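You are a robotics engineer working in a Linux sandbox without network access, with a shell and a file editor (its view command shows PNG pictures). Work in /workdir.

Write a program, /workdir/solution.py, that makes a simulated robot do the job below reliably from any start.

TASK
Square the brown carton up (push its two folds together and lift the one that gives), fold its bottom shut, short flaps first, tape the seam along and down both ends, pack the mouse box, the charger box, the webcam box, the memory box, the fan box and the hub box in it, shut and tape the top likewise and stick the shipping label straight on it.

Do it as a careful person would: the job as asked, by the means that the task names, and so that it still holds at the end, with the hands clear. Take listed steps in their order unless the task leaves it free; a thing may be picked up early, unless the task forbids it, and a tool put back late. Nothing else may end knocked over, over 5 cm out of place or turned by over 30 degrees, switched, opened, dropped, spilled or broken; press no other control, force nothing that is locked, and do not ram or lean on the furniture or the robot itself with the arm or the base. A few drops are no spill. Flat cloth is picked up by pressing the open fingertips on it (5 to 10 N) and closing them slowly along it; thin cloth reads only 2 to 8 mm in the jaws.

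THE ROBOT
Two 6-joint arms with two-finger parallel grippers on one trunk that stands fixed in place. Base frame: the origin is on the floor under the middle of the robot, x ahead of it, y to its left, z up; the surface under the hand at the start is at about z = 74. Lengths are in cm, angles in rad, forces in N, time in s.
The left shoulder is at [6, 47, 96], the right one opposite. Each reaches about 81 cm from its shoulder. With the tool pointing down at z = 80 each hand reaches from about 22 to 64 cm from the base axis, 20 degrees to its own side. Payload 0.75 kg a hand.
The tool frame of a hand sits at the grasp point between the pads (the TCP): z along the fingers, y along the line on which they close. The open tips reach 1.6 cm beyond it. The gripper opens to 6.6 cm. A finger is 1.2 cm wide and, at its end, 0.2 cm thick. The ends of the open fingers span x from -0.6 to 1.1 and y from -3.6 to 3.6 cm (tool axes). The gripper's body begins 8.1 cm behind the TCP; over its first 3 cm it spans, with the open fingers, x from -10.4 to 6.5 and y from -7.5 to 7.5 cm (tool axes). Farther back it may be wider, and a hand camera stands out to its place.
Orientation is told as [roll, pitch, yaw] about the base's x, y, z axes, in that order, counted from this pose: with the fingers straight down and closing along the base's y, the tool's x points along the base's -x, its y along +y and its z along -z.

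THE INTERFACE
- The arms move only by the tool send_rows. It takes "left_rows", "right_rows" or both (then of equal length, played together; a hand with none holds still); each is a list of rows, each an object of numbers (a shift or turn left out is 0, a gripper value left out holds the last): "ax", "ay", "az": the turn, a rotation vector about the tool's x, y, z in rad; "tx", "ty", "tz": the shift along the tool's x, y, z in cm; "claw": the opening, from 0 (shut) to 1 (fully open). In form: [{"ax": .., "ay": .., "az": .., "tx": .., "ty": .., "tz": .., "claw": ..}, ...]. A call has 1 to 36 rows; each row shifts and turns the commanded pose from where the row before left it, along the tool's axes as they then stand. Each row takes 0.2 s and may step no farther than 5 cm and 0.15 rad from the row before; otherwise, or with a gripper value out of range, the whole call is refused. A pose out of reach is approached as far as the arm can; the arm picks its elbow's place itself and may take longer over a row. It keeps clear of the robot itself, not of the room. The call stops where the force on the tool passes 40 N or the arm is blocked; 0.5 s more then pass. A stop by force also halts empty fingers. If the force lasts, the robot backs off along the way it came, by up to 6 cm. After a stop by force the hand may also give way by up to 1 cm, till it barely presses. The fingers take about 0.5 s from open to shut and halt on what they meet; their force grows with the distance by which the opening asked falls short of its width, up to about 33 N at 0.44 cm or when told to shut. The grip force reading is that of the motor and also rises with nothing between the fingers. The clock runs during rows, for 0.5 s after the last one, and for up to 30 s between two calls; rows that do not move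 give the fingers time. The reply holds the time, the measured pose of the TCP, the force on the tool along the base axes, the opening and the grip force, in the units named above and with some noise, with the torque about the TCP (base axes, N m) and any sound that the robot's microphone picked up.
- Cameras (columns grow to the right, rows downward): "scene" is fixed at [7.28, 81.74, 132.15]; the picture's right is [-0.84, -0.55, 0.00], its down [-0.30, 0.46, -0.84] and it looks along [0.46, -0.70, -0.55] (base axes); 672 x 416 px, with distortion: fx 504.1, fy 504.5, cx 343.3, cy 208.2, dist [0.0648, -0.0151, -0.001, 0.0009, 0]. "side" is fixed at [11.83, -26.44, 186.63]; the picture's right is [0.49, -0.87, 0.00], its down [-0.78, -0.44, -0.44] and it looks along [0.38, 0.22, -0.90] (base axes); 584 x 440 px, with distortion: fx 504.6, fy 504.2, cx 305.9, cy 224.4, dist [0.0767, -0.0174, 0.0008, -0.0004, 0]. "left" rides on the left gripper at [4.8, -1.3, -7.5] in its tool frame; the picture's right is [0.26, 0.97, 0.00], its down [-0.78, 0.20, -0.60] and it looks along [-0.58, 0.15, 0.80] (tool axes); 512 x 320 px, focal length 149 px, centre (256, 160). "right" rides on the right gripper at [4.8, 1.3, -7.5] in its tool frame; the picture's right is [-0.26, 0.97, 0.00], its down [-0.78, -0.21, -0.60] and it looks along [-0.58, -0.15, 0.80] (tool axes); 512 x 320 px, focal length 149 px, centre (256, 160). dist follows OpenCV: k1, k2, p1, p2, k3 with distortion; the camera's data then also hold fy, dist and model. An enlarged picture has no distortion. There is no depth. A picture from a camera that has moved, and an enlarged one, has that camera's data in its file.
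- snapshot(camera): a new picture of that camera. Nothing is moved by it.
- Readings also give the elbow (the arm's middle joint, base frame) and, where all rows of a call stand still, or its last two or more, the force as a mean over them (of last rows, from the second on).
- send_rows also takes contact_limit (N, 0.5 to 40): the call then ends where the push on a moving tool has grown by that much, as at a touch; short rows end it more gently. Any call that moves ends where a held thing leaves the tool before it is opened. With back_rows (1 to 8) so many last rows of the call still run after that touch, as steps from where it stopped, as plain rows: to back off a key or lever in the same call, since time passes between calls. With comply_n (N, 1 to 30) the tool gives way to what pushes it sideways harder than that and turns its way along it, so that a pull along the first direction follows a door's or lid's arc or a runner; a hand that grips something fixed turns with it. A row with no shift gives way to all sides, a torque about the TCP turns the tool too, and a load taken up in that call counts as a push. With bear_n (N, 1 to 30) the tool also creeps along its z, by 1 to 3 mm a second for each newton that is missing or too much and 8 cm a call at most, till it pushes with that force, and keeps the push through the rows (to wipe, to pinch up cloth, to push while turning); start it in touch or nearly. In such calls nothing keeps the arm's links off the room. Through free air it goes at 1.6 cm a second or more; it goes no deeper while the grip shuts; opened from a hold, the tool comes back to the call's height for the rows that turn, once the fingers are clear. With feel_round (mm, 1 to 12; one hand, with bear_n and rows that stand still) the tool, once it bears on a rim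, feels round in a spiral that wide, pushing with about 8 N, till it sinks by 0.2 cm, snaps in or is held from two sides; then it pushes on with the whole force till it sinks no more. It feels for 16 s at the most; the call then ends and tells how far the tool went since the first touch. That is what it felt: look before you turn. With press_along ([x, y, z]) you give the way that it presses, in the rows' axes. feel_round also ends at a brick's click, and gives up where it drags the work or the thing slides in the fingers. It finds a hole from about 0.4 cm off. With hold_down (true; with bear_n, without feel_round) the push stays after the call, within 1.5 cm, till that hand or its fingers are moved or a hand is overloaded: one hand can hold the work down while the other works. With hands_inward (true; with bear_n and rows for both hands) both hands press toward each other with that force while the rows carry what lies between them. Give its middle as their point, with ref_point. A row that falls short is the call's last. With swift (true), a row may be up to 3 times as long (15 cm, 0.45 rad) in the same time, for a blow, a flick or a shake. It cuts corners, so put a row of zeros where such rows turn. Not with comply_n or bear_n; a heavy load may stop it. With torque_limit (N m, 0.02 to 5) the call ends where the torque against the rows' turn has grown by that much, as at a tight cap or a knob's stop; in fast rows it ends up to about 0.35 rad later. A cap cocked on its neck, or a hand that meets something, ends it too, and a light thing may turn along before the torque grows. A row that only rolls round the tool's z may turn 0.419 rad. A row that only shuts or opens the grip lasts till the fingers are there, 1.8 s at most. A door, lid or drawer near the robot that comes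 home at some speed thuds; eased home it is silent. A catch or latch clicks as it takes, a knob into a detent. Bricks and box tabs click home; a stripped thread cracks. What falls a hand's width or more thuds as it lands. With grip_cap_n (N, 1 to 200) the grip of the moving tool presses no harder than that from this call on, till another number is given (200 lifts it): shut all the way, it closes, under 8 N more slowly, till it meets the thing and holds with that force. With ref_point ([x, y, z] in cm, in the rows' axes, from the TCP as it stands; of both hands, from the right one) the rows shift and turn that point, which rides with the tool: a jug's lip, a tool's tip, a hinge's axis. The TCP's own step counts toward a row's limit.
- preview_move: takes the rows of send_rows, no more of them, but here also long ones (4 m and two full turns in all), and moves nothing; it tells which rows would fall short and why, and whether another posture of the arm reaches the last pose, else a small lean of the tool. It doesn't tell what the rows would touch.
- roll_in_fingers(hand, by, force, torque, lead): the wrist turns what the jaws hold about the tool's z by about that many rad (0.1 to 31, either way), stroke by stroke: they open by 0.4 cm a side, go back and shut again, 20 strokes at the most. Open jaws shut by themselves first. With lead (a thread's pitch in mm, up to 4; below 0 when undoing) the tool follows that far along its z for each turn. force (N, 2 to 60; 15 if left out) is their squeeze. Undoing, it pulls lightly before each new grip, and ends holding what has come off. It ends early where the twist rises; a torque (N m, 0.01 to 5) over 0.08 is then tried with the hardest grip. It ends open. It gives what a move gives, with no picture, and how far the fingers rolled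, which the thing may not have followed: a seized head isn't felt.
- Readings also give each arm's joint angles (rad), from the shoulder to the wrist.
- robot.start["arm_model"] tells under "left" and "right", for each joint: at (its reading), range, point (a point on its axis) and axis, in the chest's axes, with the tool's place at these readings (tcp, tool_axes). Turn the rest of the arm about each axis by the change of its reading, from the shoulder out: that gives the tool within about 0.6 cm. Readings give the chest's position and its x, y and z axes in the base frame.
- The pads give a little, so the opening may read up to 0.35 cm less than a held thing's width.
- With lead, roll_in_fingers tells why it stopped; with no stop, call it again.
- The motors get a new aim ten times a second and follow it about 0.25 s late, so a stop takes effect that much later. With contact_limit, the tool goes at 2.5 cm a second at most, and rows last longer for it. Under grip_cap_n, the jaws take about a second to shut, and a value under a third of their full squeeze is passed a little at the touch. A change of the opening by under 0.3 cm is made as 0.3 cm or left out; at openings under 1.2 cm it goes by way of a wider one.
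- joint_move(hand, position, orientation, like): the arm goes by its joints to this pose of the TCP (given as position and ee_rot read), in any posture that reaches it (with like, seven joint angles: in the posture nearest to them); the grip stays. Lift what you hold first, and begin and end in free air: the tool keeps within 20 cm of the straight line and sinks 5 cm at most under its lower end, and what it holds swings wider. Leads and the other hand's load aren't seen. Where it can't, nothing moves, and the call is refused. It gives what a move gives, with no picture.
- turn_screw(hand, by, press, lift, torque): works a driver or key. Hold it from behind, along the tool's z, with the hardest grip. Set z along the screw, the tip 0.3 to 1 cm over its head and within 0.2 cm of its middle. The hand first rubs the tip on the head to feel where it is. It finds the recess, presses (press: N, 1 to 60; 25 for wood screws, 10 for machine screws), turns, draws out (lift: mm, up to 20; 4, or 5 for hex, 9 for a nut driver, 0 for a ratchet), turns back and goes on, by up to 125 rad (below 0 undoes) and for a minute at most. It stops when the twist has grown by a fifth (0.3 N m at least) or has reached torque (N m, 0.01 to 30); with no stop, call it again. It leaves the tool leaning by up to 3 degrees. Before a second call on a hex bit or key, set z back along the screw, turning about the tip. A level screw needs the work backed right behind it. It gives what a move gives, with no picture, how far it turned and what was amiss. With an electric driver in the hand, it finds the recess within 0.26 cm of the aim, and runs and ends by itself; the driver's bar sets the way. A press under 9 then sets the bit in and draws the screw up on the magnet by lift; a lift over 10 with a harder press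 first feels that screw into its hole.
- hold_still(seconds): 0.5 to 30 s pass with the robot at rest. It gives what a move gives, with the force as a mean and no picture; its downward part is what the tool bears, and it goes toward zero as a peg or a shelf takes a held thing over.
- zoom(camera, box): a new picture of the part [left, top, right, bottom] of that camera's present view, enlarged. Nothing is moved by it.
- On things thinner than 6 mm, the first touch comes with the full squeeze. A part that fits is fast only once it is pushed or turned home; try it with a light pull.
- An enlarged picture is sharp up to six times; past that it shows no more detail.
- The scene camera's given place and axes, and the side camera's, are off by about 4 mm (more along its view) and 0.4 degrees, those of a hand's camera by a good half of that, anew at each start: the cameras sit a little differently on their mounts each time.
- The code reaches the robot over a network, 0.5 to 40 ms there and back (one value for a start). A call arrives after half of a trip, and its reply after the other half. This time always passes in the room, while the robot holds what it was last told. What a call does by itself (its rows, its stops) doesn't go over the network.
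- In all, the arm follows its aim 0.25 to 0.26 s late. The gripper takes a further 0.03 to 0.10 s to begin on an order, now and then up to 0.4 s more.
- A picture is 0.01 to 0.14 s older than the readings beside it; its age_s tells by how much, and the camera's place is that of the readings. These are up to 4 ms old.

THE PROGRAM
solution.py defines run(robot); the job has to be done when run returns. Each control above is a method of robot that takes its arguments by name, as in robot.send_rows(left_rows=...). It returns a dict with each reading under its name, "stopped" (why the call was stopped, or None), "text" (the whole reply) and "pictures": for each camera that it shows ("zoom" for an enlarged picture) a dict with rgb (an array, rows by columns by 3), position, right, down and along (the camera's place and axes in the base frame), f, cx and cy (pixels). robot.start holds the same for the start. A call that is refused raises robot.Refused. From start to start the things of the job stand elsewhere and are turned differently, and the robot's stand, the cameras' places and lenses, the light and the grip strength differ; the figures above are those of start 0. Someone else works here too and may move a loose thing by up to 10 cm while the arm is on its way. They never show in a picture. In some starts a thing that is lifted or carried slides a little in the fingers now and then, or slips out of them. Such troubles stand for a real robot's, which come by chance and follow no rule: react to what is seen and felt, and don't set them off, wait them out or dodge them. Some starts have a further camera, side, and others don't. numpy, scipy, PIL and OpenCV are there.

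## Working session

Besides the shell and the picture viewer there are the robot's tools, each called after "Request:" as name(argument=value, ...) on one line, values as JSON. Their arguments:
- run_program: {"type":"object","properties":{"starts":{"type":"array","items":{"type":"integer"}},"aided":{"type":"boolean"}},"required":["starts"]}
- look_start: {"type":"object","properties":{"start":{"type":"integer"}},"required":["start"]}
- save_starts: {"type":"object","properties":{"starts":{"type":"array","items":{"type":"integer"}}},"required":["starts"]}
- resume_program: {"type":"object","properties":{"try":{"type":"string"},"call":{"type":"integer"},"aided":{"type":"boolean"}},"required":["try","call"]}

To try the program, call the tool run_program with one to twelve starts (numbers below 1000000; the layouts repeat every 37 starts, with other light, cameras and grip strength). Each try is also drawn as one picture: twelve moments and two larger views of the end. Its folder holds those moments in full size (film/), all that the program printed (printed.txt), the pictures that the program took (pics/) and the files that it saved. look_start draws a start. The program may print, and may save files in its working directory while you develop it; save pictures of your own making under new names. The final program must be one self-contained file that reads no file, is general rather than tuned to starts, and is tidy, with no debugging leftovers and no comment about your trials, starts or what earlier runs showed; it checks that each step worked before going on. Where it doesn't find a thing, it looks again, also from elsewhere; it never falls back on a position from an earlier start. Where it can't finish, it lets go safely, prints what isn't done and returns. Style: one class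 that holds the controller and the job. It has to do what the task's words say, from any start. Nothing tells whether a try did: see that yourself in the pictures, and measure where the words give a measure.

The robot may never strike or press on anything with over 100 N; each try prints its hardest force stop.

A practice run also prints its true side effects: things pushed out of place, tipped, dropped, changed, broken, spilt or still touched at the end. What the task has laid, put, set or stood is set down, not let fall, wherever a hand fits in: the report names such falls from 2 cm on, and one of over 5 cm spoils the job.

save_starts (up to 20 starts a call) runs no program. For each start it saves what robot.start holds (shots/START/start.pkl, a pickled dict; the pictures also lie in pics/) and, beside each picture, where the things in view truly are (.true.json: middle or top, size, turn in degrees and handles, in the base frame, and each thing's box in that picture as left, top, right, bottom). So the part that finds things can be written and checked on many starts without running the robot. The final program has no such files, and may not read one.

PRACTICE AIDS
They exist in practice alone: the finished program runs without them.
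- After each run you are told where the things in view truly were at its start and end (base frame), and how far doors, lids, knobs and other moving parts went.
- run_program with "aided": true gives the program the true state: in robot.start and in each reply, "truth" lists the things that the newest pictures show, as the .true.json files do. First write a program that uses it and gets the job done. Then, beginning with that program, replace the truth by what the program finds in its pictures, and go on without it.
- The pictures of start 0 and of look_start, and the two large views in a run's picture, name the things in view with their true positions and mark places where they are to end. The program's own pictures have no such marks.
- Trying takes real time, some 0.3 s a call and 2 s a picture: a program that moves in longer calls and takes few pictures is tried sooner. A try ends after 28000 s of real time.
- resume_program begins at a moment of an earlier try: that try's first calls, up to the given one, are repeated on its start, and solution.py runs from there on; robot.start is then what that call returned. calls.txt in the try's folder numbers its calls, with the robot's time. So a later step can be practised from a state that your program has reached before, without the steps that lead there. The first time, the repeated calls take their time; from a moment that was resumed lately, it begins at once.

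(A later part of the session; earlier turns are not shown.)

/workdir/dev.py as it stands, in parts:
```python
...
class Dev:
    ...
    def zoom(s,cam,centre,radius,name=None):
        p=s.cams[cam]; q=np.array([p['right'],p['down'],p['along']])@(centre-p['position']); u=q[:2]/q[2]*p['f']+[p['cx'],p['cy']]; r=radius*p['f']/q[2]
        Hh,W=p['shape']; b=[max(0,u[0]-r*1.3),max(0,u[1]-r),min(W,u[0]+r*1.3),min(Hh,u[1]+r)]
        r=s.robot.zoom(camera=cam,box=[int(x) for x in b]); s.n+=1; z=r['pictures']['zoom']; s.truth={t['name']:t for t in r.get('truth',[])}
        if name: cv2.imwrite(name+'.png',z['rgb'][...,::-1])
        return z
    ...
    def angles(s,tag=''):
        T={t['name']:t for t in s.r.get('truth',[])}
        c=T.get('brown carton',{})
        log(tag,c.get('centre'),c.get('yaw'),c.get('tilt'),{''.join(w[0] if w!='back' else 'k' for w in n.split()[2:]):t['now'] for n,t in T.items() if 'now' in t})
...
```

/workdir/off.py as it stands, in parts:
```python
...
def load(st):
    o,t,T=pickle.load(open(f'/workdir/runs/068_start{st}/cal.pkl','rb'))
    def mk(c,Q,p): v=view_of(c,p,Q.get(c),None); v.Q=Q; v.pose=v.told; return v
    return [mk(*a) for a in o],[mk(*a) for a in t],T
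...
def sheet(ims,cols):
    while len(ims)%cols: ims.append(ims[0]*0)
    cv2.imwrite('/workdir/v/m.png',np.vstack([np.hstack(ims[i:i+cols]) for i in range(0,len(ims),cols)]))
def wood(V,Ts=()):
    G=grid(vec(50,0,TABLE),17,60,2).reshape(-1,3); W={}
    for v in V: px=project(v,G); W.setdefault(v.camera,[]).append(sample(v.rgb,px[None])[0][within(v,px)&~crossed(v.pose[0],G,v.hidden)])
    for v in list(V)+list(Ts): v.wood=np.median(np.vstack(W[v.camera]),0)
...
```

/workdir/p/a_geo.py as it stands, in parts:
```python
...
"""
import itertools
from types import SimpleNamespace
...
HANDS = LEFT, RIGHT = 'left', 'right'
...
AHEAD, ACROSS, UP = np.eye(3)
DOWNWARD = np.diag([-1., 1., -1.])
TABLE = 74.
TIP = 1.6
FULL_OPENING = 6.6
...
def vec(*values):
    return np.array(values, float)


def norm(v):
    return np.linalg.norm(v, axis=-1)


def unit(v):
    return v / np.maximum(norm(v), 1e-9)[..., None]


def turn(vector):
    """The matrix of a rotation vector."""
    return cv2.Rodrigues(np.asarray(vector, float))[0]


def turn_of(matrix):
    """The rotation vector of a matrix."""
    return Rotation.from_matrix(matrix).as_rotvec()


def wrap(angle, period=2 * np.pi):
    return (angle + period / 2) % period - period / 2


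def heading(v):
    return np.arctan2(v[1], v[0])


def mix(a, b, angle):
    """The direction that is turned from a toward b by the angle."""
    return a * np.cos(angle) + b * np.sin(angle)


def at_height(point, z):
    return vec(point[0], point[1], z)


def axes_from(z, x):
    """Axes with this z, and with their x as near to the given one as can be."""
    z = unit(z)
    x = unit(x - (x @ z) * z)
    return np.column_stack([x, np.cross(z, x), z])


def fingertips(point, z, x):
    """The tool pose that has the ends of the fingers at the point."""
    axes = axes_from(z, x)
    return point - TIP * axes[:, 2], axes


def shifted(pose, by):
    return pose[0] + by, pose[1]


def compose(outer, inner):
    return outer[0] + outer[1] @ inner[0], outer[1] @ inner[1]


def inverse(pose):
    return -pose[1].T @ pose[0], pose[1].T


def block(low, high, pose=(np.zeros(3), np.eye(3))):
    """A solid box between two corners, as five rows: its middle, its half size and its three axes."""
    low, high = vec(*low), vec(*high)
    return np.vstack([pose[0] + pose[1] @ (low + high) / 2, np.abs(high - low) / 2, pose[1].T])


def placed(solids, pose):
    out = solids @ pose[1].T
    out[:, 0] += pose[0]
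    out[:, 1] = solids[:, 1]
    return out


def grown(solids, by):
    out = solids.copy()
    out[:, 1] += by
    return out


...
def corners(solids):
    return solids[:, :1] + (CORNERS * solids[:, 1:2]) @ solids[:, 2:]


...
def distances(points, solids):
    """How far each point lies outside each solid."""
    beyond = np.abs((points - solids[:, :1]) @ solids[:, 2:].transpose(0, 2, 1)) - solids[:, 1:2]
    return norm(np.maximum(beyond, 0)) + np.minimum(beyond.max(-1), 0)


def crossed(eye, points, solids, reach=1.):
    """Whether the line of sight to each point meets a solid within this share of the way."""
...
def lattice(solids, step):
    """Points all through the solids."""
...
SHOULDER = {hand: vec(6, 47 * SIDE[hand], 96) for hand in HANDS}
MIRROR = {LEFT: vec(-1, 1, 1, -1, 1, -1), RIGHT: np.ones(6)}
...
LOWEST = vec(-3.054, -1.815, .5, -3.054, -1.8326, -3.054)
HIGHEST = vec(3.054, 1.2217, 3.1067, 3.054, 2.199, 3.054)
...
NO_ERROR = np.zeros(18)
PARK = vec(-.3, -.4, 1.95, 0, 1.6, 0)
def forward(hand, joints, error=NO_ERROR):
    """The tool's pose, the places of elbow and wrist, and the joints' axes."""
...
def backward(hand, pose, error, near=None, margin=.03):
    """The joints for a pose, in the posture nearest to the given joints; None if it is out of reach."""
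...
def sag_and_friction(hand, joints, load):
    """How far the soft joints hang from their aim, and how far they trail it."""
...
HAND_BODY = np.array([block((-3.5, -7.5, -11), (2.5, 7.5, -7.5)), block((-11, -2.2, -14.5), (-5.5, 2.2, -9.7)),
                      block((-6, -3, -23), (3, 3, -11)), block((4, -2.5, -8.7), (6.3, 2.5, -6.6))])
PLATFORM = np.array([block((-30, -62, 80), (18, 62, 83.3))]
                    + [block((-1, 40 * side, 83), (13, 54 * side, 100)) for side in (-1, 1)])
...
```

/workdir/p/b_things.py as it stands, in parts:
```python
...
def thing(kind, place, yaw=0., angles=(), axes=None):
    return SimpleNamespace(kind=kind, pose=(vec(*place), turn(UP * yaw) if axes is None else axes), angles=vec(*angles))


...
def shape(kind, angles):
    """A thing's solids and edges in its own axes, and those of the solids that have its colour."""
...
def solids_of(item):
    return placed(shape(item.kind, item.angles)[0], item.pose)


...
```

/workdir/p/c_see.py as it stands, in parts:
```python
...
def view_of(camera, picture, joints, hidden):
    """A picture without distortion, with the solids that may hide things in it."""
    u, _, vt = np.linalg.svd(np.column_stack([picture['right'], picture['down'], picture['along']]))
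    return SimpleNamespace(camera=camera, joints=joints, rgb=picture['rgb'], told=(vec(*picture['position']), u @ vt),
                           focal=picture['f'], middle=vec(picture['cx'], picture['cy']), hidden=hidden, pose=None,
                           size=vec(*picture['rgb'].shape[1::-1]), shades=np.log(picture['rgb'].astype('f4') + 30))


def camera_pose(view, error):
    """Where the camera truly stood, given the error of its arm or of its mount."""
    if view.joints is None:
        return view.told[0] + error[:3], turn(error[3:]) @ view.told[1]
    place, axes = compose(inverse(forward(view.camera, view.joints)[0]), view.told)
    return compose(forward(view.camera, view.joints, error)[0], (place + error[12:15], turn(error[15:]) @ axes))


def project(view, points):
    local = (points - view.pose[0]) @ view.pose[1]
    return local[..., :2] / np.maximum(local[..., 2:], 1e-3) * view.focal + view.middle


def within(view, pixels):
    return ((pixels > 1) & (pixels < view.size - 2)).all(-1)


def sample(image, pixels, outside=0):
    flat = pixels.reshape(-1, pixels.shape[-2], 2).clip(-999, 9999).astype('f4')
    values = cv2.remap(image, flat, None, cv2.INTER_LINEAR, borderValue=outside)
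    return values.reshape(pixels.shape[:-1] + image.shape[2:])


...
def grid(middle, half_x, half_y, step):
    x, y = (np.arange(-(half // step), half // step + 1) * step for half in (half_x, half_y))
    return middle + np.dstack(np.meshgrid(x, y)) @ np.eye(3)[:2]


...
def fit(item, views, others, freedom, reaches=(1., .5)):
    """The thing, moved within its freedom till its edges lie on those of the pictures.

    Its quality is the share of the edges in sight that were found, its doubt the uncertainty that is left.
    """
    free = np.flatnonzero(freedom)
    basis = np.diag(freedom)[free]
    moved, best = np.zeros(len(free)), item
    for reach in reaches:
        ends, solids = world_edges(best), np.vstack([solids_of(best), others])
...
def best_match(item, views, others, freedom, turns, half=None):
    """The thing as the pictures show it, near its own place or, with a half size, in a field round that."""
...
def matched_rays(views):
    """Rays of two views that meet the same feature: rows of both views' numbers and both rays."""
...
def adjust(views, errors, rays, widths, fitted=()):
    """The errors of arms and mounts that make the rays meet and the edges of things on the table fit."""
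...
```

View /workdir/v/m.png

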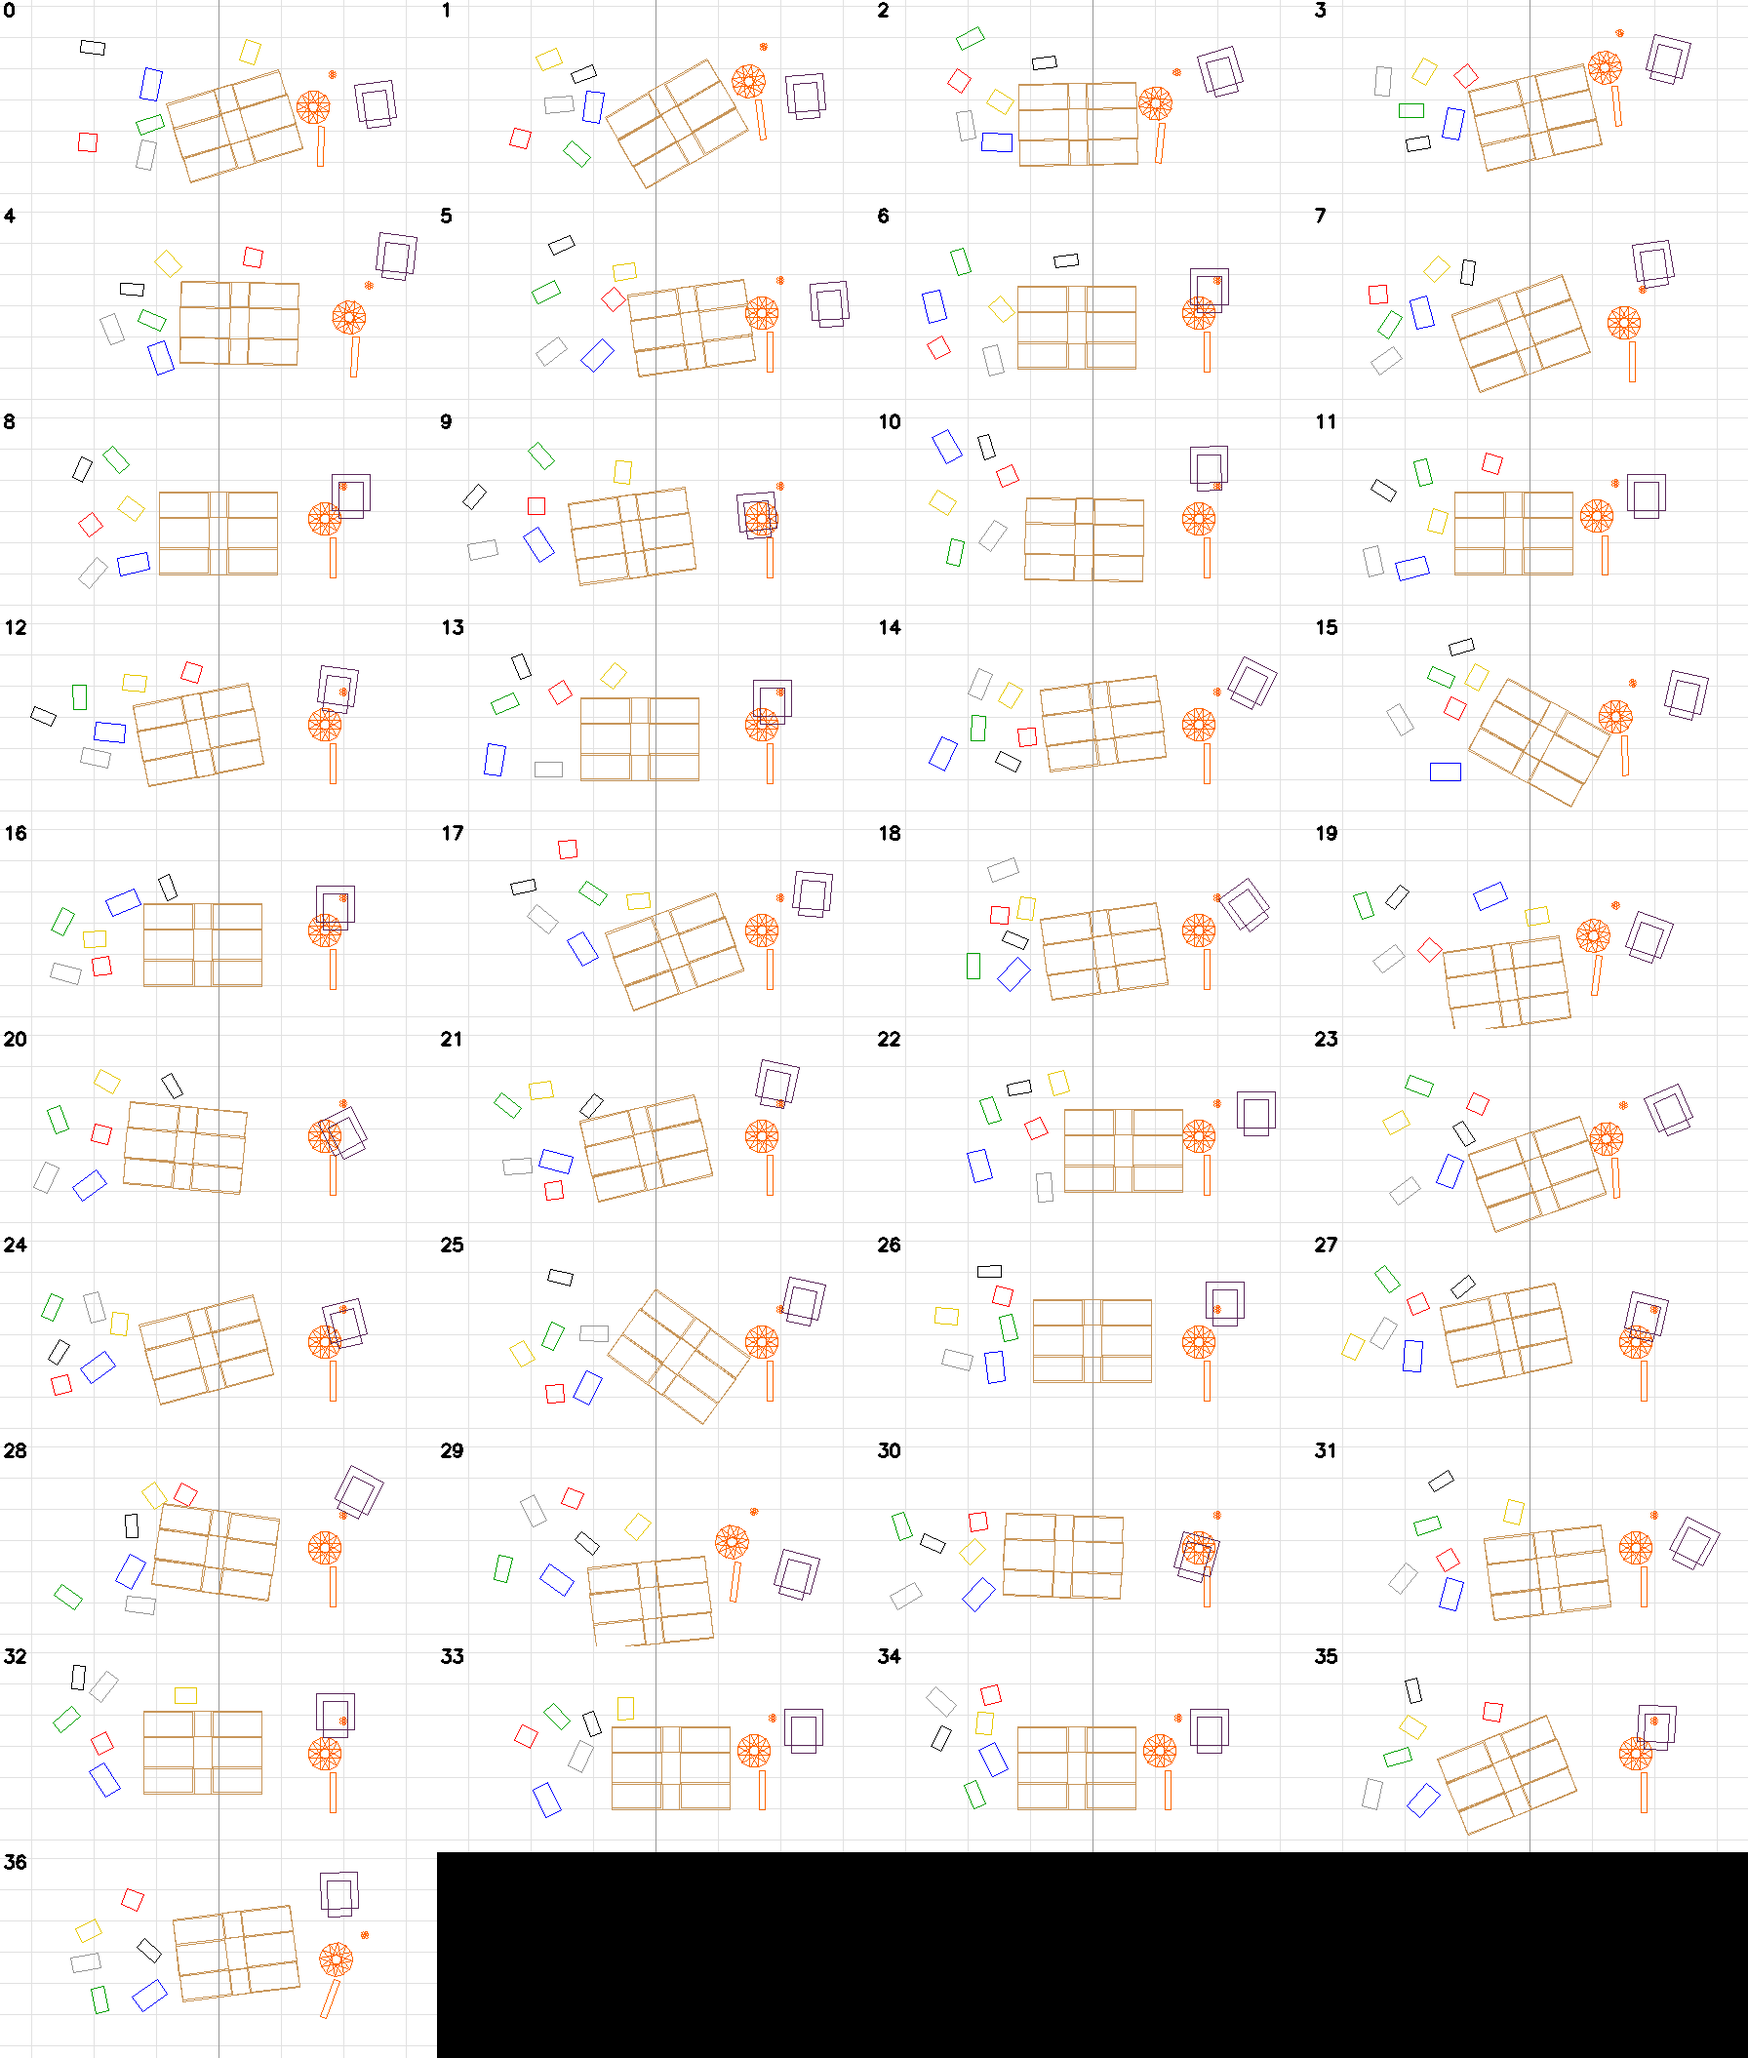

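```bash
cd /workdir && cat > t_tab.py <<'E'
from off import *
ims=[]
for st in list(range(0,37,2))+[19,29,511000,612001,713002]:
    s=pickle.load(open(f'shots/{st}/start.pkl','rb')); v=view_of('side',s['pictures']['side'],None,None); v.pose=v.told
    x,y=np.meshgrid(np.arange(95,10,-.5),np.arange(90,-40,-.5),indexing='ij'); P=np.dstack([x,y,0*x+74])
    im=sample(v.rgb,project(v,P))[...,::-1].copy()
    for xx in (30,60): cv2.line(im,(0,(95-xx)*2),(300,(95-xx)*2),(0,255,0),1)
    for yy in (0,60): cv2.line(im,((90-yy)*2,0),((90-yy)*2,300),(0,255,0),1)
    cv2.putText(im,str(st),(3,16),0,.5,(0,0,255),1); ims.append(im)
sheet(ims,6)
E
python3 t_tab.py
```

```text
(no output)
```

View /workdir/v/m.png

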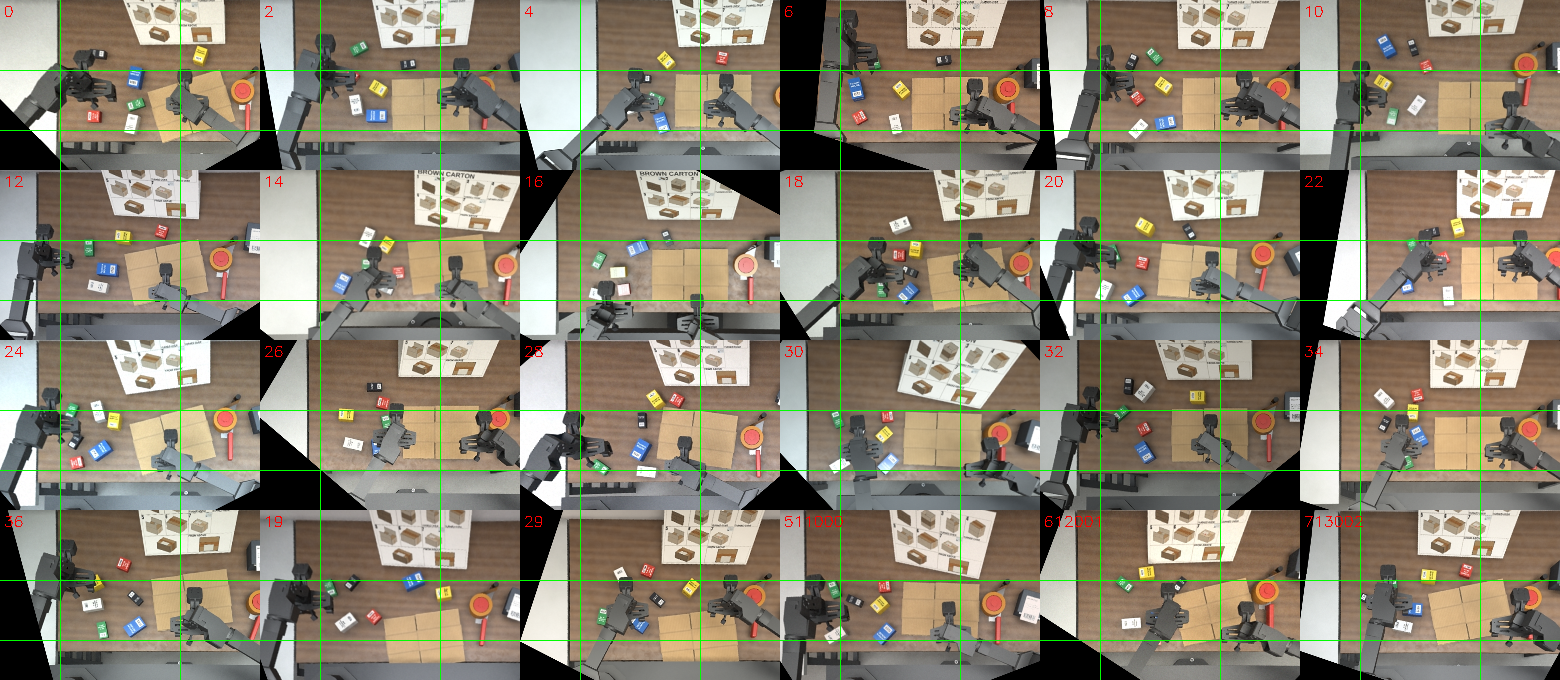

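```bash
cd /workdir && cat > p/d_poses.py <<'E'
# ---------------------------------------------------------------- where the hands go
# These poses are in the axes of the thing that is worked on. A side is 1 for the left hand and -1
# for the right one. The angles of walls, flaps and the tape gun are in degrees here.

def at_fold(side, along, height, lean):
    """Open fingers at a fold of the flat carton, leaning away from it."""
    return fingertips(vec(along, 0, height), mix(-UP, side * AHEAD, lean), -side * AHEAD)


def under_wall(angle, radius=13., push=0.):
    """Open fingers behind the wall that rises from the flat carton."""
    along, _, height = radius * mix(AHEAD, UP, np.radians(angle))
    return at_fold(-1, HALF_LENGTH - push + along, CARD + height, min(1.1, .55 + .35 * np.radians(angle)))


def pinning(height, back=0.):
    """Shut fingers that hold the lying carton down by its lowest flap."""
    way = mix(ACROSS, AHEAD, .4)
    return fingertips(vec(-2, -12.1, height) - back * way, mix(-UP, way, .87), -UP)


def pinching(side, back=0.):
    """Fingers round the upper flap of the tube's left wall."""
    return fingertips(vec(-4 * side, 8.15, 11.4) + (TIP - back) * mix(-UP, side * AHEAD, .6), mix(-UP, side * AHEAD, .6), -side * AHEAD)


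def beside_flap(hinge, out, angle, radius, proud):
    """A point off the outer face of a flap that has turned inward by the angle."""
    return hinge + radius * mix(UP, -out, np.radians(angle)) + proud * mix(out, UP, np.radians(angle))


def at_short_corner(side, angle, radius=5., across=5.8):
    """Shut fingers behind a short flap, near the wall that the other hand holds."""
    out = -side * AHEAD
    point = beside_flap(vec(-10.9 * side, across, SHORT_HINGE), out, angle, radius, .45)
    return fingertips(point, .35 * ACROSS - UP - (.45 if angle < 126 else .2) * out, -ACROSS)


def at_short_middle(side, angle):
    """Shut fingers behind the middle of a short flap: the far one for the left hand."""
    point = beside_flap(vec(10.9 * side, -.5 * side, SHORT_HINGE), side * AHEAD, angle, 6.2, .5)
    return fingertips(point, mix(-UP, -side * ACROSS, .45), -side * ACROSS)


def leaning(side, point, lean=1.):
    """Shut fingers that lean out to their own side, flat face down."""
    return fingertips(point, mix(-UP, -side * ACROSS, lean), -AHEAD)


def behind_long_flap(side, angle, radius, down=0.):
    return leaning(side, beside_flap(vec(-2, 7.85 * side, LONG_HINGE - down), side * ACROSS, angle, radius, .33))


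def inside_long_flap(side, angle):
    point = beside_flap(vec(0, 7.85 * side, LONG_HINGE), side * ACROSS, angle, 6, -.35)
    return leaning(side, point, .3 - .12 * np.radians(angle))


def at_long_edge(side, angle):
    """A finger's face against the free edge of a long flap that is spread outward."""
    lean = np.interp(angle, (-90, -60, -30), (.8, .58, .4))
    edge = beside_flap(vec(-2, 8.15 * side, LONG_HINGE), side * ACROSS, angle, FLAP, 0)
    return leaning(side, edge + 3 * mix(-UP, -side * ACROSS, lean - .26), lean)


def clamping(side, point, roll, gap):
    """Open fingertips square on a long wall, beside the point."""
    axes = turn(ACROSS * (roll + .15)) @ axes_from(-side * ACROSS, -UP)
    return point + side * (HALF_WIDTH + CARD + gap + TIP) * ACROSS, axes


def shoving(gap):
    """Open fingertips low on the left wall."""
    return fingertips(vec(0, 8.6 + gap, -.6), -ACROSS - .36 * UP, -UP)


def rolling(along, height, tilt):
    """The tape gun, hanging with its roller over the seam."""
    axes = turn(UP * .06 * max(0, tilt - 35) / 35) @ axes_from(-ACROSS, mix(-UP, AHEAD, np.radians(tilt)))
    return vec(along, 0, LID + height) - axes @ ROLLER, axes


def rearing(pitch, swing):
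    """The tape gun, raised from its place about the tip that stays on the table."""
    tip, axes = ROLLER + vec(.65, 0, -2.9), turn(-UP * swing) @ turn(ACROSS * pitch)
    return tip - 4 * pitch * AHEAD - axes @ tip, axes


def at_label(point, swing):
    """Fingers above and below the near end of a label."""
    axes = axes_from(mix(AHEAD, -UP, .6), -ACROSS) @ turn(ACROSS * swing)
    return point - TIP * axes[:, 2], axes


def gripping(size, flip, lift, shift, tilt=0., roll=0., skew=0.):
    """Fingers round a box, and their opening; None if they do not fit it so."""
    across = size[(flip + 1) % 2]
    need = across / np.cos(skew) + 1.3 * abs(np.tan(skew)) + 1.6 * abs(np.tan(roll))
    axes = turn(UP * (flip * SQUARE + skew)) @ turn(AHEAD * roll) @ turn(ACROSS * tilt) @ DOWNWARD
    opening = min(FULL_OPENING, need + 1.8)
    height = max(lift, .35 + .6 * abs(axes[2, 0]) + opening / 2 * abs(axes[2, 1]), size[2] - 2.2)
    if need > 6.15 or height + across / 2 * abs(axes[2, 1]) > size[2] - .6:
        return None
    tip = (height - size[2] / 2) * UP - shift * mix(AHEAD, ACROSS, flip * SQUARE)
    return (tip - TIP * axes[:, 2], axes), opening


def awkwardness(lean):
    return np.abs(lean) @ (1, 3, 2)


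LEANS = sorted(np.radians(list(itertools.product((0, -12, 12, -24, 24, -35, 35, -45, 45, -52, 52), (0, -8, 8, -15, 15),
                                                 (0, -12, 12, -24, 24)))), key=awkwardness)

# How each box is packed, in this order: where the middle of its bottom comes to lie, the way of its
# long side, the way that it leans in the hand and by how many degrees, and where it is held (height
# and shift). The low boxes lie at the ends, under the short flaps.
PACKING = {name: SimpleNamespace(place=vec(*place), way=way, out=out, lean=np.radians(lean), lift=lift, shift=shift, aside=aside)
           for name, place, way, out, lean, lift, shift, aside in (
               ('hub', (6.2, 3.3, 0), ACROSS, AHEAD, 25, 1.1, -2.2, 0),
               ('fan', (7.15, -4, 0), ACROSS, AHEAD, 25, 1.1, 1.3, 0),
               ('memory', (-6.5, -1.5, 0), ACROSS, -AHEAD, 25, .8, 0, 0),
               ('webcam', (0, 5.5, 0), -AHEAD, ACROSS, 15, 3.2, 1.8, -1.2),
               ('mouse', (0, -3.05, -.2), ACROSS, AHEAD, 0, 1.6, 0, 1.4),
               ('charger', (0, -2.5, 3.6), ACROSS, AHEAD, 0, 1.2, 0, 0))}
FLOOR = -4.4


def packed(name):
    """The pose in the carton at which a box is let go: on its inner edge, if it leans."""
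    plan, size = PACKING[name], BOXES[name]
    lean = turn(np.cross(plan.out, UP) * plan.lean)
    edge = plan.place + FLOOR * UP - size[1] / 2 * plan.out
    return edge + lean @ (size[1] * plan.out + size[2] * UP) / 2, lean @ turn(UP * heading(plan.way))

E
cat > p/e_arms.py <<'E'
# ---------------------------------------------------------------- the robot at work

FIELDS = {'carton': ((40, 8), (22, 25)), 'gun': ((44, -32), (20, 28)), 'feeder': ((52, -46), (26, 24)),
          **{name: ((50, 22), (28, 46)) for name in ('mouse', 'webcam', 'memory', 'fan', 'charger', 'hub')}}
TABLE_TOP = np.array([block((10, -90, 70), (110, 90, TABLE))])
BACKDROP = np.array([block((72, -90, TABLE), (110, 90, 130))])
NOTHING = np.zeros((0, 5, 3))
PACKING_PLACE = vec(37.5, 6, 0)
CARRYING_HEIGHT = 93.


def finger_points(opening):
    return np.array([(x * (.6 + .29 * back), side * (opening / 2 + outer * (.25 + .27 * back)), TIP - back)
                     for back in (0, 1.2, 2.5, 4, 5.5, 7.1) for x in (-1, 0, 1) for side in (-1, 1) for outer in (0, 1)])


BODY_POINTS = lattice(HAND_BODY, 3.8)


def hand_points(pose, opening):
    return pose[0] + np.vstack([finger_points(opening), BODY_POINTS]) @ pose[1].T


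def gap_between(points, solids):
    return distances(points, solids).min(initial=99)


def steps_needed(start, end, speed):
    turned = norm(turn_of(end[1] @ start[1].T))
    return int(max(norm(end[0] - start[0]) / (.2 * speed), turned / min(.12, .012 * speed))) + 1


def straight(start, end, count):
    """Poses in even steps after the start, up to the end."""
    spin = turn_of(end[1] @ start[1].T)
    return [(start[0] + share * (end[0] - start[0]), turn(share * spin) @ start[1]) for share in np.arange(1, count + 1) / count]


def filled(poses):
    return poses[:1] + [pose for start, end in zip(poses, poses[1:]) for pose in straight(start, end, steps_needed(start, end, 15))]


def lifted(pose, height):
    return at_height(pose[0], height), pose[1]


class Packer:
    """Keeps what is known of the arms, the cameras and the things, and does the job step by step."""

    def __init__(self, robot):
        self.robot, self.reading, self.cameras = robot, robot.start, robot.start['pictures']
        self.error = {camera: np.zeros(len(NO_ERROR) if camera in HANDS else 6) for camera in self.cameras}
        self.mount = {camera: view_of(camera, picture, None, None).told for camera, picture in self.cameras.items()}
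        self.arm = {hand: SimpleNamespace(held=None, grasp=None, load=0., way=np.zeros(6)) for hand in HANDS}
        for hand in HANDS:
            self.mount[hand] = compose(inverse(forward(hand, self.joints(hand))[0]), self.mount[hand])
            self.take_over(hand)
        self.things, self.wood, self.inside = {}, {}, []
        self.gun_home = self.flat_place = self.tape_place = None

    # ------------------------------------------------------------ moving

    def joints(self, hand):
        return np.delete(self.reading[hand + '_joint angles'], 2) * MIRROR[hand]

    def width(self, hand):
        return self.reading[hand + '_width']

    def tool(self, hand, joints):
        return forward(hand, joints, self.error[hand])[0]

    def at(self, hand):
        return self.tool(hand, self.joints(hand))

    def aim(self, hand):
        return self.tool(hand, self.arm[hand].wish)

    def lag(self, hand):
        """How far the tool is kept from its aim."""
        return self.at(hand)[0] - self.aim(hand)[0]

    def take_over(self, hand):
        """Goes on from where the arm is."""
        arm = self.arm[hand]
        arm.wish, arm.bias, arm.synced = self.joints(hand), np.zeros(6), False
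        arm.command = forward(hand, arm.wish)[0]

    def sync(self, hand):
        """In free air, makes the robot's commanded pose the one that is kept here."""
        arm = self.arm[hand]
        place, axes = arm.command
        try:
            self.reading = self.robot.joint_move(hand=hand, position=place.tolist(), like=list(self.reading[hand + '_joint angles']),
                                                 orientation=Rotation.from_matrix(axes @ DOWNWARD).as_euler('xyz').tolist())
        except self.robot.Refused:
            return
        arm.synced = not self.reading['stopped']

    def row(self, hand, joints):
        """The row that brings the arm to these joint angles, for all its sag and friction."""
        arm = self.arm[hand]
        sag, friction = sag_and_friction(hand, joints, arm.load)
        arm.way = np.clip(arm.way + 4 * (joints - arm.wish) / friction, -1, 1)
        arm.bias, arm.wish = arm.bias * np.exp(-1.5 * np.abs(joints - arm.wish).max()), joints
        shift, axes = compose(inverse(arm.command), forward(hand, joints - sag + arm.way * friction + arm.bias)[0])
        spin = turn_of(axes)
        share = 1 / max(1, norm(shift) / 4.95, norm(spin) / .148)
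        arm.command = compose(arm.command, (share * shift, turn(share * spin)))
        return dict(zip(('tx', 'ty', 'tz', 'ax', 'ay', 'az'), (share * np.r_[shift, spin]).tolist()))

    def play(self, paths, opening=None):
        """Sends the arms along equally long lists of joint angles."""
        for start in range(0, max(map(len, paths.values())), 36):
            rows = {hand + '_rows': [self.row(hand, joints) for joints in path[start:start + 36]] for hand, path in paths.items()}
            for hand_rows in rows.values() if opening is not None else ():
                hand_rows[0]['claw'] = float(np.clip(opening / FULL_OPENING, 0, 1))
            self.reading = self.robot.send_rows(**rows)
            for hand, arm in self.arm.items():
                if arm.held:
                    self.things[arm.held].pose = compose(self.at(hand), arm.grasp)
            if self.reading['stopped'] or 'out of reach' in self.reading['text']:
                for hand in paths:
                    self.take_over(hand)
                raise RuntimeError(f"the arm stopped short ({self.reading['stopped'] or 'out of reach'})")

    def wait(self, seconds):
        self.reading = self.robot.hold_still(seconds=seconds)

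    def grip(self, hand, opening):
        self.play({hand: [self.arm[hand].wish] * 4}, opening)

    def hold(self, hand, name, load=0.):
        arm = self.arm[hand]
        arm.held, arm.grasp, arm.load = name, compose(inverse(self.at(hand)), self.things[name].pose), load

    def release(self, hand, opening):
        self.arm[hand].held, self.arm[hand].load = None, 0.
        self.grip(hand, opening)

    def holding(self, hand, pose):
        """The tool pose that gives the held thing this pose."""
        return compose(pose, inverse(self.arm[hand].grasp))

    def settle(self, *hands, within=.2):
        """In free air, trims the command till the tools are at their aims."""
        for _ in range(3):
            astray = [hand for hand in hands if norm(self.lag(hand)) > within
                      or norm(turn_of(self.at(hand)[1].T @ self.aim(hand)[1])) > .015]
            if not astray:
                return
            for hand in astray:
                arm = self.arm[hand]
                miss = arm.wish - self.joints(hand)
                miss *= np.abs(miss) > .0012
                arm.bias, arm.way = arm.bias + miss.clip(-.03, .03), np.where(miss, np.sign(miss), arm.way)
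            self.play({hand: [self.arm[hand].wish] * 2 for hand in astray})

    def track(self, hand, poses, joints):
        """The joint angles for a run of close poses; None if the arm cannot follow it."""
        path = [joints]
        for pose in poses:
            path.append(backward(hand, pose, self.error[hand], path[-1]))
            if path[-1] is None or np.abs(path[-1] - path[-2]).max() > .9:
                return None
        return path[1:]

    def posture(self, hand, poses):
        """Joint angles at the first pose from which the arm can go through them all; None if there are none."""
        first = backward(hand, poses[0], self.error[hand], margin=-9)
        if first is None:
            return None
        flipped = np.r_[first[:3], wrap(first[3] + np.pi), -first[4], wrap(first[5] + np.pi)]
        run = filled(poses)
        paths = (self.track(hand, run, joints) for joints in (first, flipped))
        return next((path[0] for path in paths if path), None)

    def move(self, goals, speed=15., frame=(np.zeros(3), np.eye(3))):
        """Takes the tools through their lists of poses, in straight lines and in step."""
        runs = {hand: [self.aim(hand)] for hand in goals}
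        for poses in zip(*goals.values()):
            ends = dict(zip(goals, (compose(frame, pose) for pose in poses)))
            count = max(steps_needed(runs[hand][-1], ends[hand], speed) for hand in goals)
            for hand in goals:
                runs[hand] += straight(runs[hand][-1], ends[hand], count)
        paths = {hand: self.track(hand, run[1:], self.arm[hand].wish) for hand, run in runs.items()}
        if None in paths.values():
            raise RuntimeError('a pose is out of reach')
        self.play(paths)

    def solids(self, *without):
        return np.vstack([NOTHING] + [solids_of(item) for name, item in self.things.items() if name not in without])

    def arm_solids(self, hand):
        return arm_solids(hand, self.joints(hand), self.error[hand], self.width(hand))

    def obstacles(self, hand):
        other = RIGHT if hand == LEFT else LEFT
        return np.vstack([TABLE_TOP, BACKDROP, PLATFORM, self.arm_solids(other), self.solids(self.arm[hand].held)])

    def joint_line(self, hand, start, end):
        """Joint angles in even steps that fit in rows."""
        count = int(np.abs(end - start).max() / .125) + 1
        while True:
            path = list(np.linspace(start, end, count + 1))
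            poses = [self.tool(hand, joints) for joints in path]
            worst = max(max(norm(a[0] - b[0]) / 4.2, norm(turn_of(a[1].T @ b[1])) / .125) for a, b in zip(poses, poses[1:]))
            if worst <= 1:
                return path[1:]
            count = int(count * worst) + 1

    def route(self, hand, goal):
        """Joint angles that lead to the goal, clear of all that is known."""
        arm, obstacles = self.arm[hand], self.obstacles(hand)
        carried = [lattice(placed(shape(self.things[arm.held].kind, ())[0], arm.grasp), 3)] if arm.held else []
        local = np.vstack([finger_points(self.width(hand)), BODY_POINTS] + carried)

        def gaps(joints):
            (place, axes), elbow, wrist, _ = forward(hand, joints, self.error[hand])
            return np.minimum(distances(place + local @ axes.T, obstacles).min(1),
                              distances(np.linspace(elbow, wrist, 7), obstacles).min(1) - 5)

        def above(joints):
            pose = self.tool(hand, joints)
            inward = unit(at_height(SHOULDER[hand] - pose[0], 0))
            ways = 6 * UP, 14 * UP + 4 * inward, 24 * UP + 10 * inward, 8 * UP - 8 * pose[1][:, 2]
            found = (backward(hand, shifted(pose, way), self.error[hand], joints) for way in ways)
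            return [()] + [(tuple(joints),) for joints in found if joints is not None]

        @functools.lru_cache(None)
        def leg(start, end):
            path = self.joint_line(hand, vec(*start), vec(*end))
            return path if all((gaps(joints) >= least).all() for joints in path) else None

        least = np.minimum(3, np.minimum(gaps(arm.wish), gaps(goal)) - .3)
        middle, dice = (arm.wish + goal) / 2, np.random.default_rng(0)
        vias = [PARK * MIRROR[hand]] + [np.clip(middle - vec(0, .4, 0, 0, 0, 0) + dice.normal(0, .4, 6), LOWEST + .1, HIGHEST - .1)
                                        for _ in range(12)]
        routes = [(tuple(arm.wish), *out, *via, *back, tuple(goal)) for out, via, back in
                  itertools.product(above(arm.wish), [()] + [(tuple(via),) for via in vias], above(goal))]
        for stops in sorted(routes, key=lambda stops: norm(np.diff(stops, axis=0) * (2, 2, 2, 1, 1, .5)).sum()):
            if all(leg(*ends) for ends in zip(stops, stops[1:])):
                return [joints for ends in zip(stops, stops[1:]) for joints in leg(*ends)]
        raise RuntimeError('the arm finds no free way')

    def travel(self, hand, goal, opening=None):
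        if np.abs(goal - self.arm[hand].wish).max() > 1e-3 or opening is not None:
            self.play({hand: self.route(hand, goal) + [goal]}, opening)
        if not self.arm[hand].synced:
            self.sync(hand)

    def approach(self, hand, poses, frame=(np.zeros(3), np.eye(3)), opening=None):
        """Travels to the first pose, in a posture from which the others can be followed."""
        goal = self.posture(hand, [compose(frame, pose) for pose in poses])
        if goal is None:
            raise RuntimeError('a pose is out of reach')
        self.travel(hand, goal, opening)

    def park(self, *hands):
        for hand in hands:
            self.travel(hand, PARK * MIRROR[hand])

E
cat > p/f_look.py <<'E'
    # ------------------------------------------------------------ looking

    def picture(self, camera, box):
        joints = self.joints(camera) if camera in HANDS else None
        hidden = np.vstack([PLATFORM] + [grown(self.arm_solids(hand), .3) for hand in HANDS])
        view = view_of(camera, self.robot.zoom(camera=camera, box=box)['pictures']['zoom'], joints, hidden)
        view.pose, view.wood = camera_pose(view, self.error[camera]), self.wood.get(camera)
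        return view

    def look(self, point, radius, hands=()):
        """Enlarged pictures of what is round the point, from the fixed cameras and from these hands."""
        views = []
        for camera, picture in self.cameras.items():
            if camera in hands or camera not in HANDS:
                eye, axes = compose(self.at(camera), self.mount[camera]) if camera in HANDS else self.mount[camera]
                local, size = (point - eye) @ axes, vec(*picture['rgb'].shape[1::-1])
                scale = picture['f'] / max(local[2], 1)
                middle, half = local[:2] * scale + (picture['cx'], picture['cy']), radius * scale * vec(1.3, 1)
                low, high = np.clip([middle - half, middle + half], 0, size)
                if local[2] > 1 and (high - low).min() > 12:
                    views.append(self.picture(camera, np.r_[low, high].astype(int).tolist()))
        return views

    def look_around(self):
        """Pictures of the whole table, from the fixed cameras and from many postures of the free hands."""
        free = [hand for hand in HANDS if not self.arm[hand].held]
        self.park(*free)
        views = [view for point in ((48, 38, 76), (62, 3, 82), (48, -36, 76)) for view in self.look(vec(*point), 24)]
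        for hand in free:
            for joints in CALIBRATION_POSTURES * MIRROR[hand]:
                if gap_between(hand_points(self.tool(hand, joints), FULL_OPENING), self.solids()) > 4:
                    self.travel(hand, joints)
                    self.wait(.5)
                    views.append(self.picture(hand, [76, 0, 436, 225]))
            self.park(hand)
        return views

    def spot(self, name, item, views, half=None, loose=()):
        """The thing as the views show it, near its place or in a field round that; None if they do not."""
        axes = np.abs(item.pose[1].T)
        freedom = np.r_[axes @ ON_TABLE[:3], axes @ ON_TABLE[3:], [.1 * (i in loose) for i in range(len(item.angles))]]
        if half is None:
            turns = np.radians(np.arange(-16, 17, 4))
        else:
            turns = ALL_ROUND if name == 'gun' else HALF_ROUND
        match = best_match(item, views, self.solids(name), freedom, turns, half)
        return match if match and match.quality > .5 and match.quality + match.colour > 1.1 else None

    def find(self, name, hands=(), loose=()):
        """Looks where a thing is expected, then round about, then from many places."""
        item = self.things[name]
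        ends = corners(solids_of(item)).reshape(-1, 3)
        middle, radius = ends.mean(0), norm(np.ptp(ends, axis=0)) * .45 + 3
        match = (self.spot(name, item, self.look(middle, radius, hands), None, loose)
                 or self.spot(name, item, self.look(middle, radius + 12, hands), (13, 13), loose)
                 or self.spot(name, item, self.look_around(), (35, 60), loose))
        if not match:
            raise RuntimeError(f'the {name} is not to be seen')
        self.things[name] = thing(match.kind, match.pose[0], 0, match.angles, match.pose[1])
        return self.things[name]

    def hover(self, name, runs, opening=None):
        """Brings the hands to the first of their poses at a thing, and makes sure that it is there."""
        for _ in range(4):
            before = self.things[name].pose
            for hand, poses in runs.items():
                self.approach(hand, poses, before, opening)
            after = self.find(name, list(runs)).pose
            if norm(after[0] - before[0]) < 2 and norm(turn_of(after[1] @ before[1].T)) < .2:
                return after
        raise RuntimeError(f'the {name} does not stay in place')

    def gauge(self, hand, freedom):
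        """Looks how the held thing sits in the fingers."""
        arm = self.arm[hand]
        item = self.things[arm.held]
        radius = norm(np.ptp(corners(solids_of(item)).reshape(-1, 3), axis=0)) / 2 + 3
        match = fit(item, self.look(item.pose[0], radius, [hand]), self.solids(arm.held), freedom, (2., 1., .5))
        if match.quality > .5:
            item.pose = match.pose
            self.hold(hand, arm.held, arm.load)

    def survey(self):
        """Calibrates arms and cameras against each other, and finds the things."""
        views = self.look_around()
        table = grid(vec(50, 0, TABLE), 17, 60, 2).reshape(-1, 3)
        for camera in self.cameras:
            colours = [sample(view.rgb, project(view, table)[None])[0][within(view, project(view, table))
                                                                      & ~crossed(view.pose[0], table, view.hidden)]
                       for view in views if view.camera == camera]
            self.wood[camera] = np.median(np.vstack(colours + [255 * WOOD]), 0)
        for view in views:
            view.wood = self.wood[view.camera]
        rays = matched_rays(views)
        if adjust(views, self.error, rays, (.08, .04, .02, .01, .005, .003)) < 100:
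            raise RuntimeError('the cameras share too little to be calibrated')
        self.things = {}
        for name, (middle, half) in FIELDS.items():
            guess = thing(name, (*middle, TABLE + (BOXES[name][2] / 2 if name in BOXES else REST_HEIGHT.get(name, 0))))
            if name == 'carton':
                guess = thing('lying', guess.pose[0], -SQUARE, (np.radians(88), 0, 0, 0, 0))
            match = self.spot(name, guess, views, half)
            if not match:
                raise RuntimeError(f'the {name} is not to be seen')
            self.things[name] = match
        for _ in range(2):
            adjust(views, self.error, rays, (.003, .002), list(self.things.values()))
            for name, item in self.things.items():
                self.things[name] = fit(item, views, self.solids(name), np.r_[ON_TABLE, 0 * item.angles], (.6, .4))
        self.things = {name: thing(item.kind, item.pose[0], 0, item.angles, item.pose[1]) for name, item in self.things.items()}
        self.lay_out_work()

E
sed -i 's/^import itertools/import functools\nimport itertools/' p/a_geo.py; python3 --version
```

```text
Python 3.13.15
```

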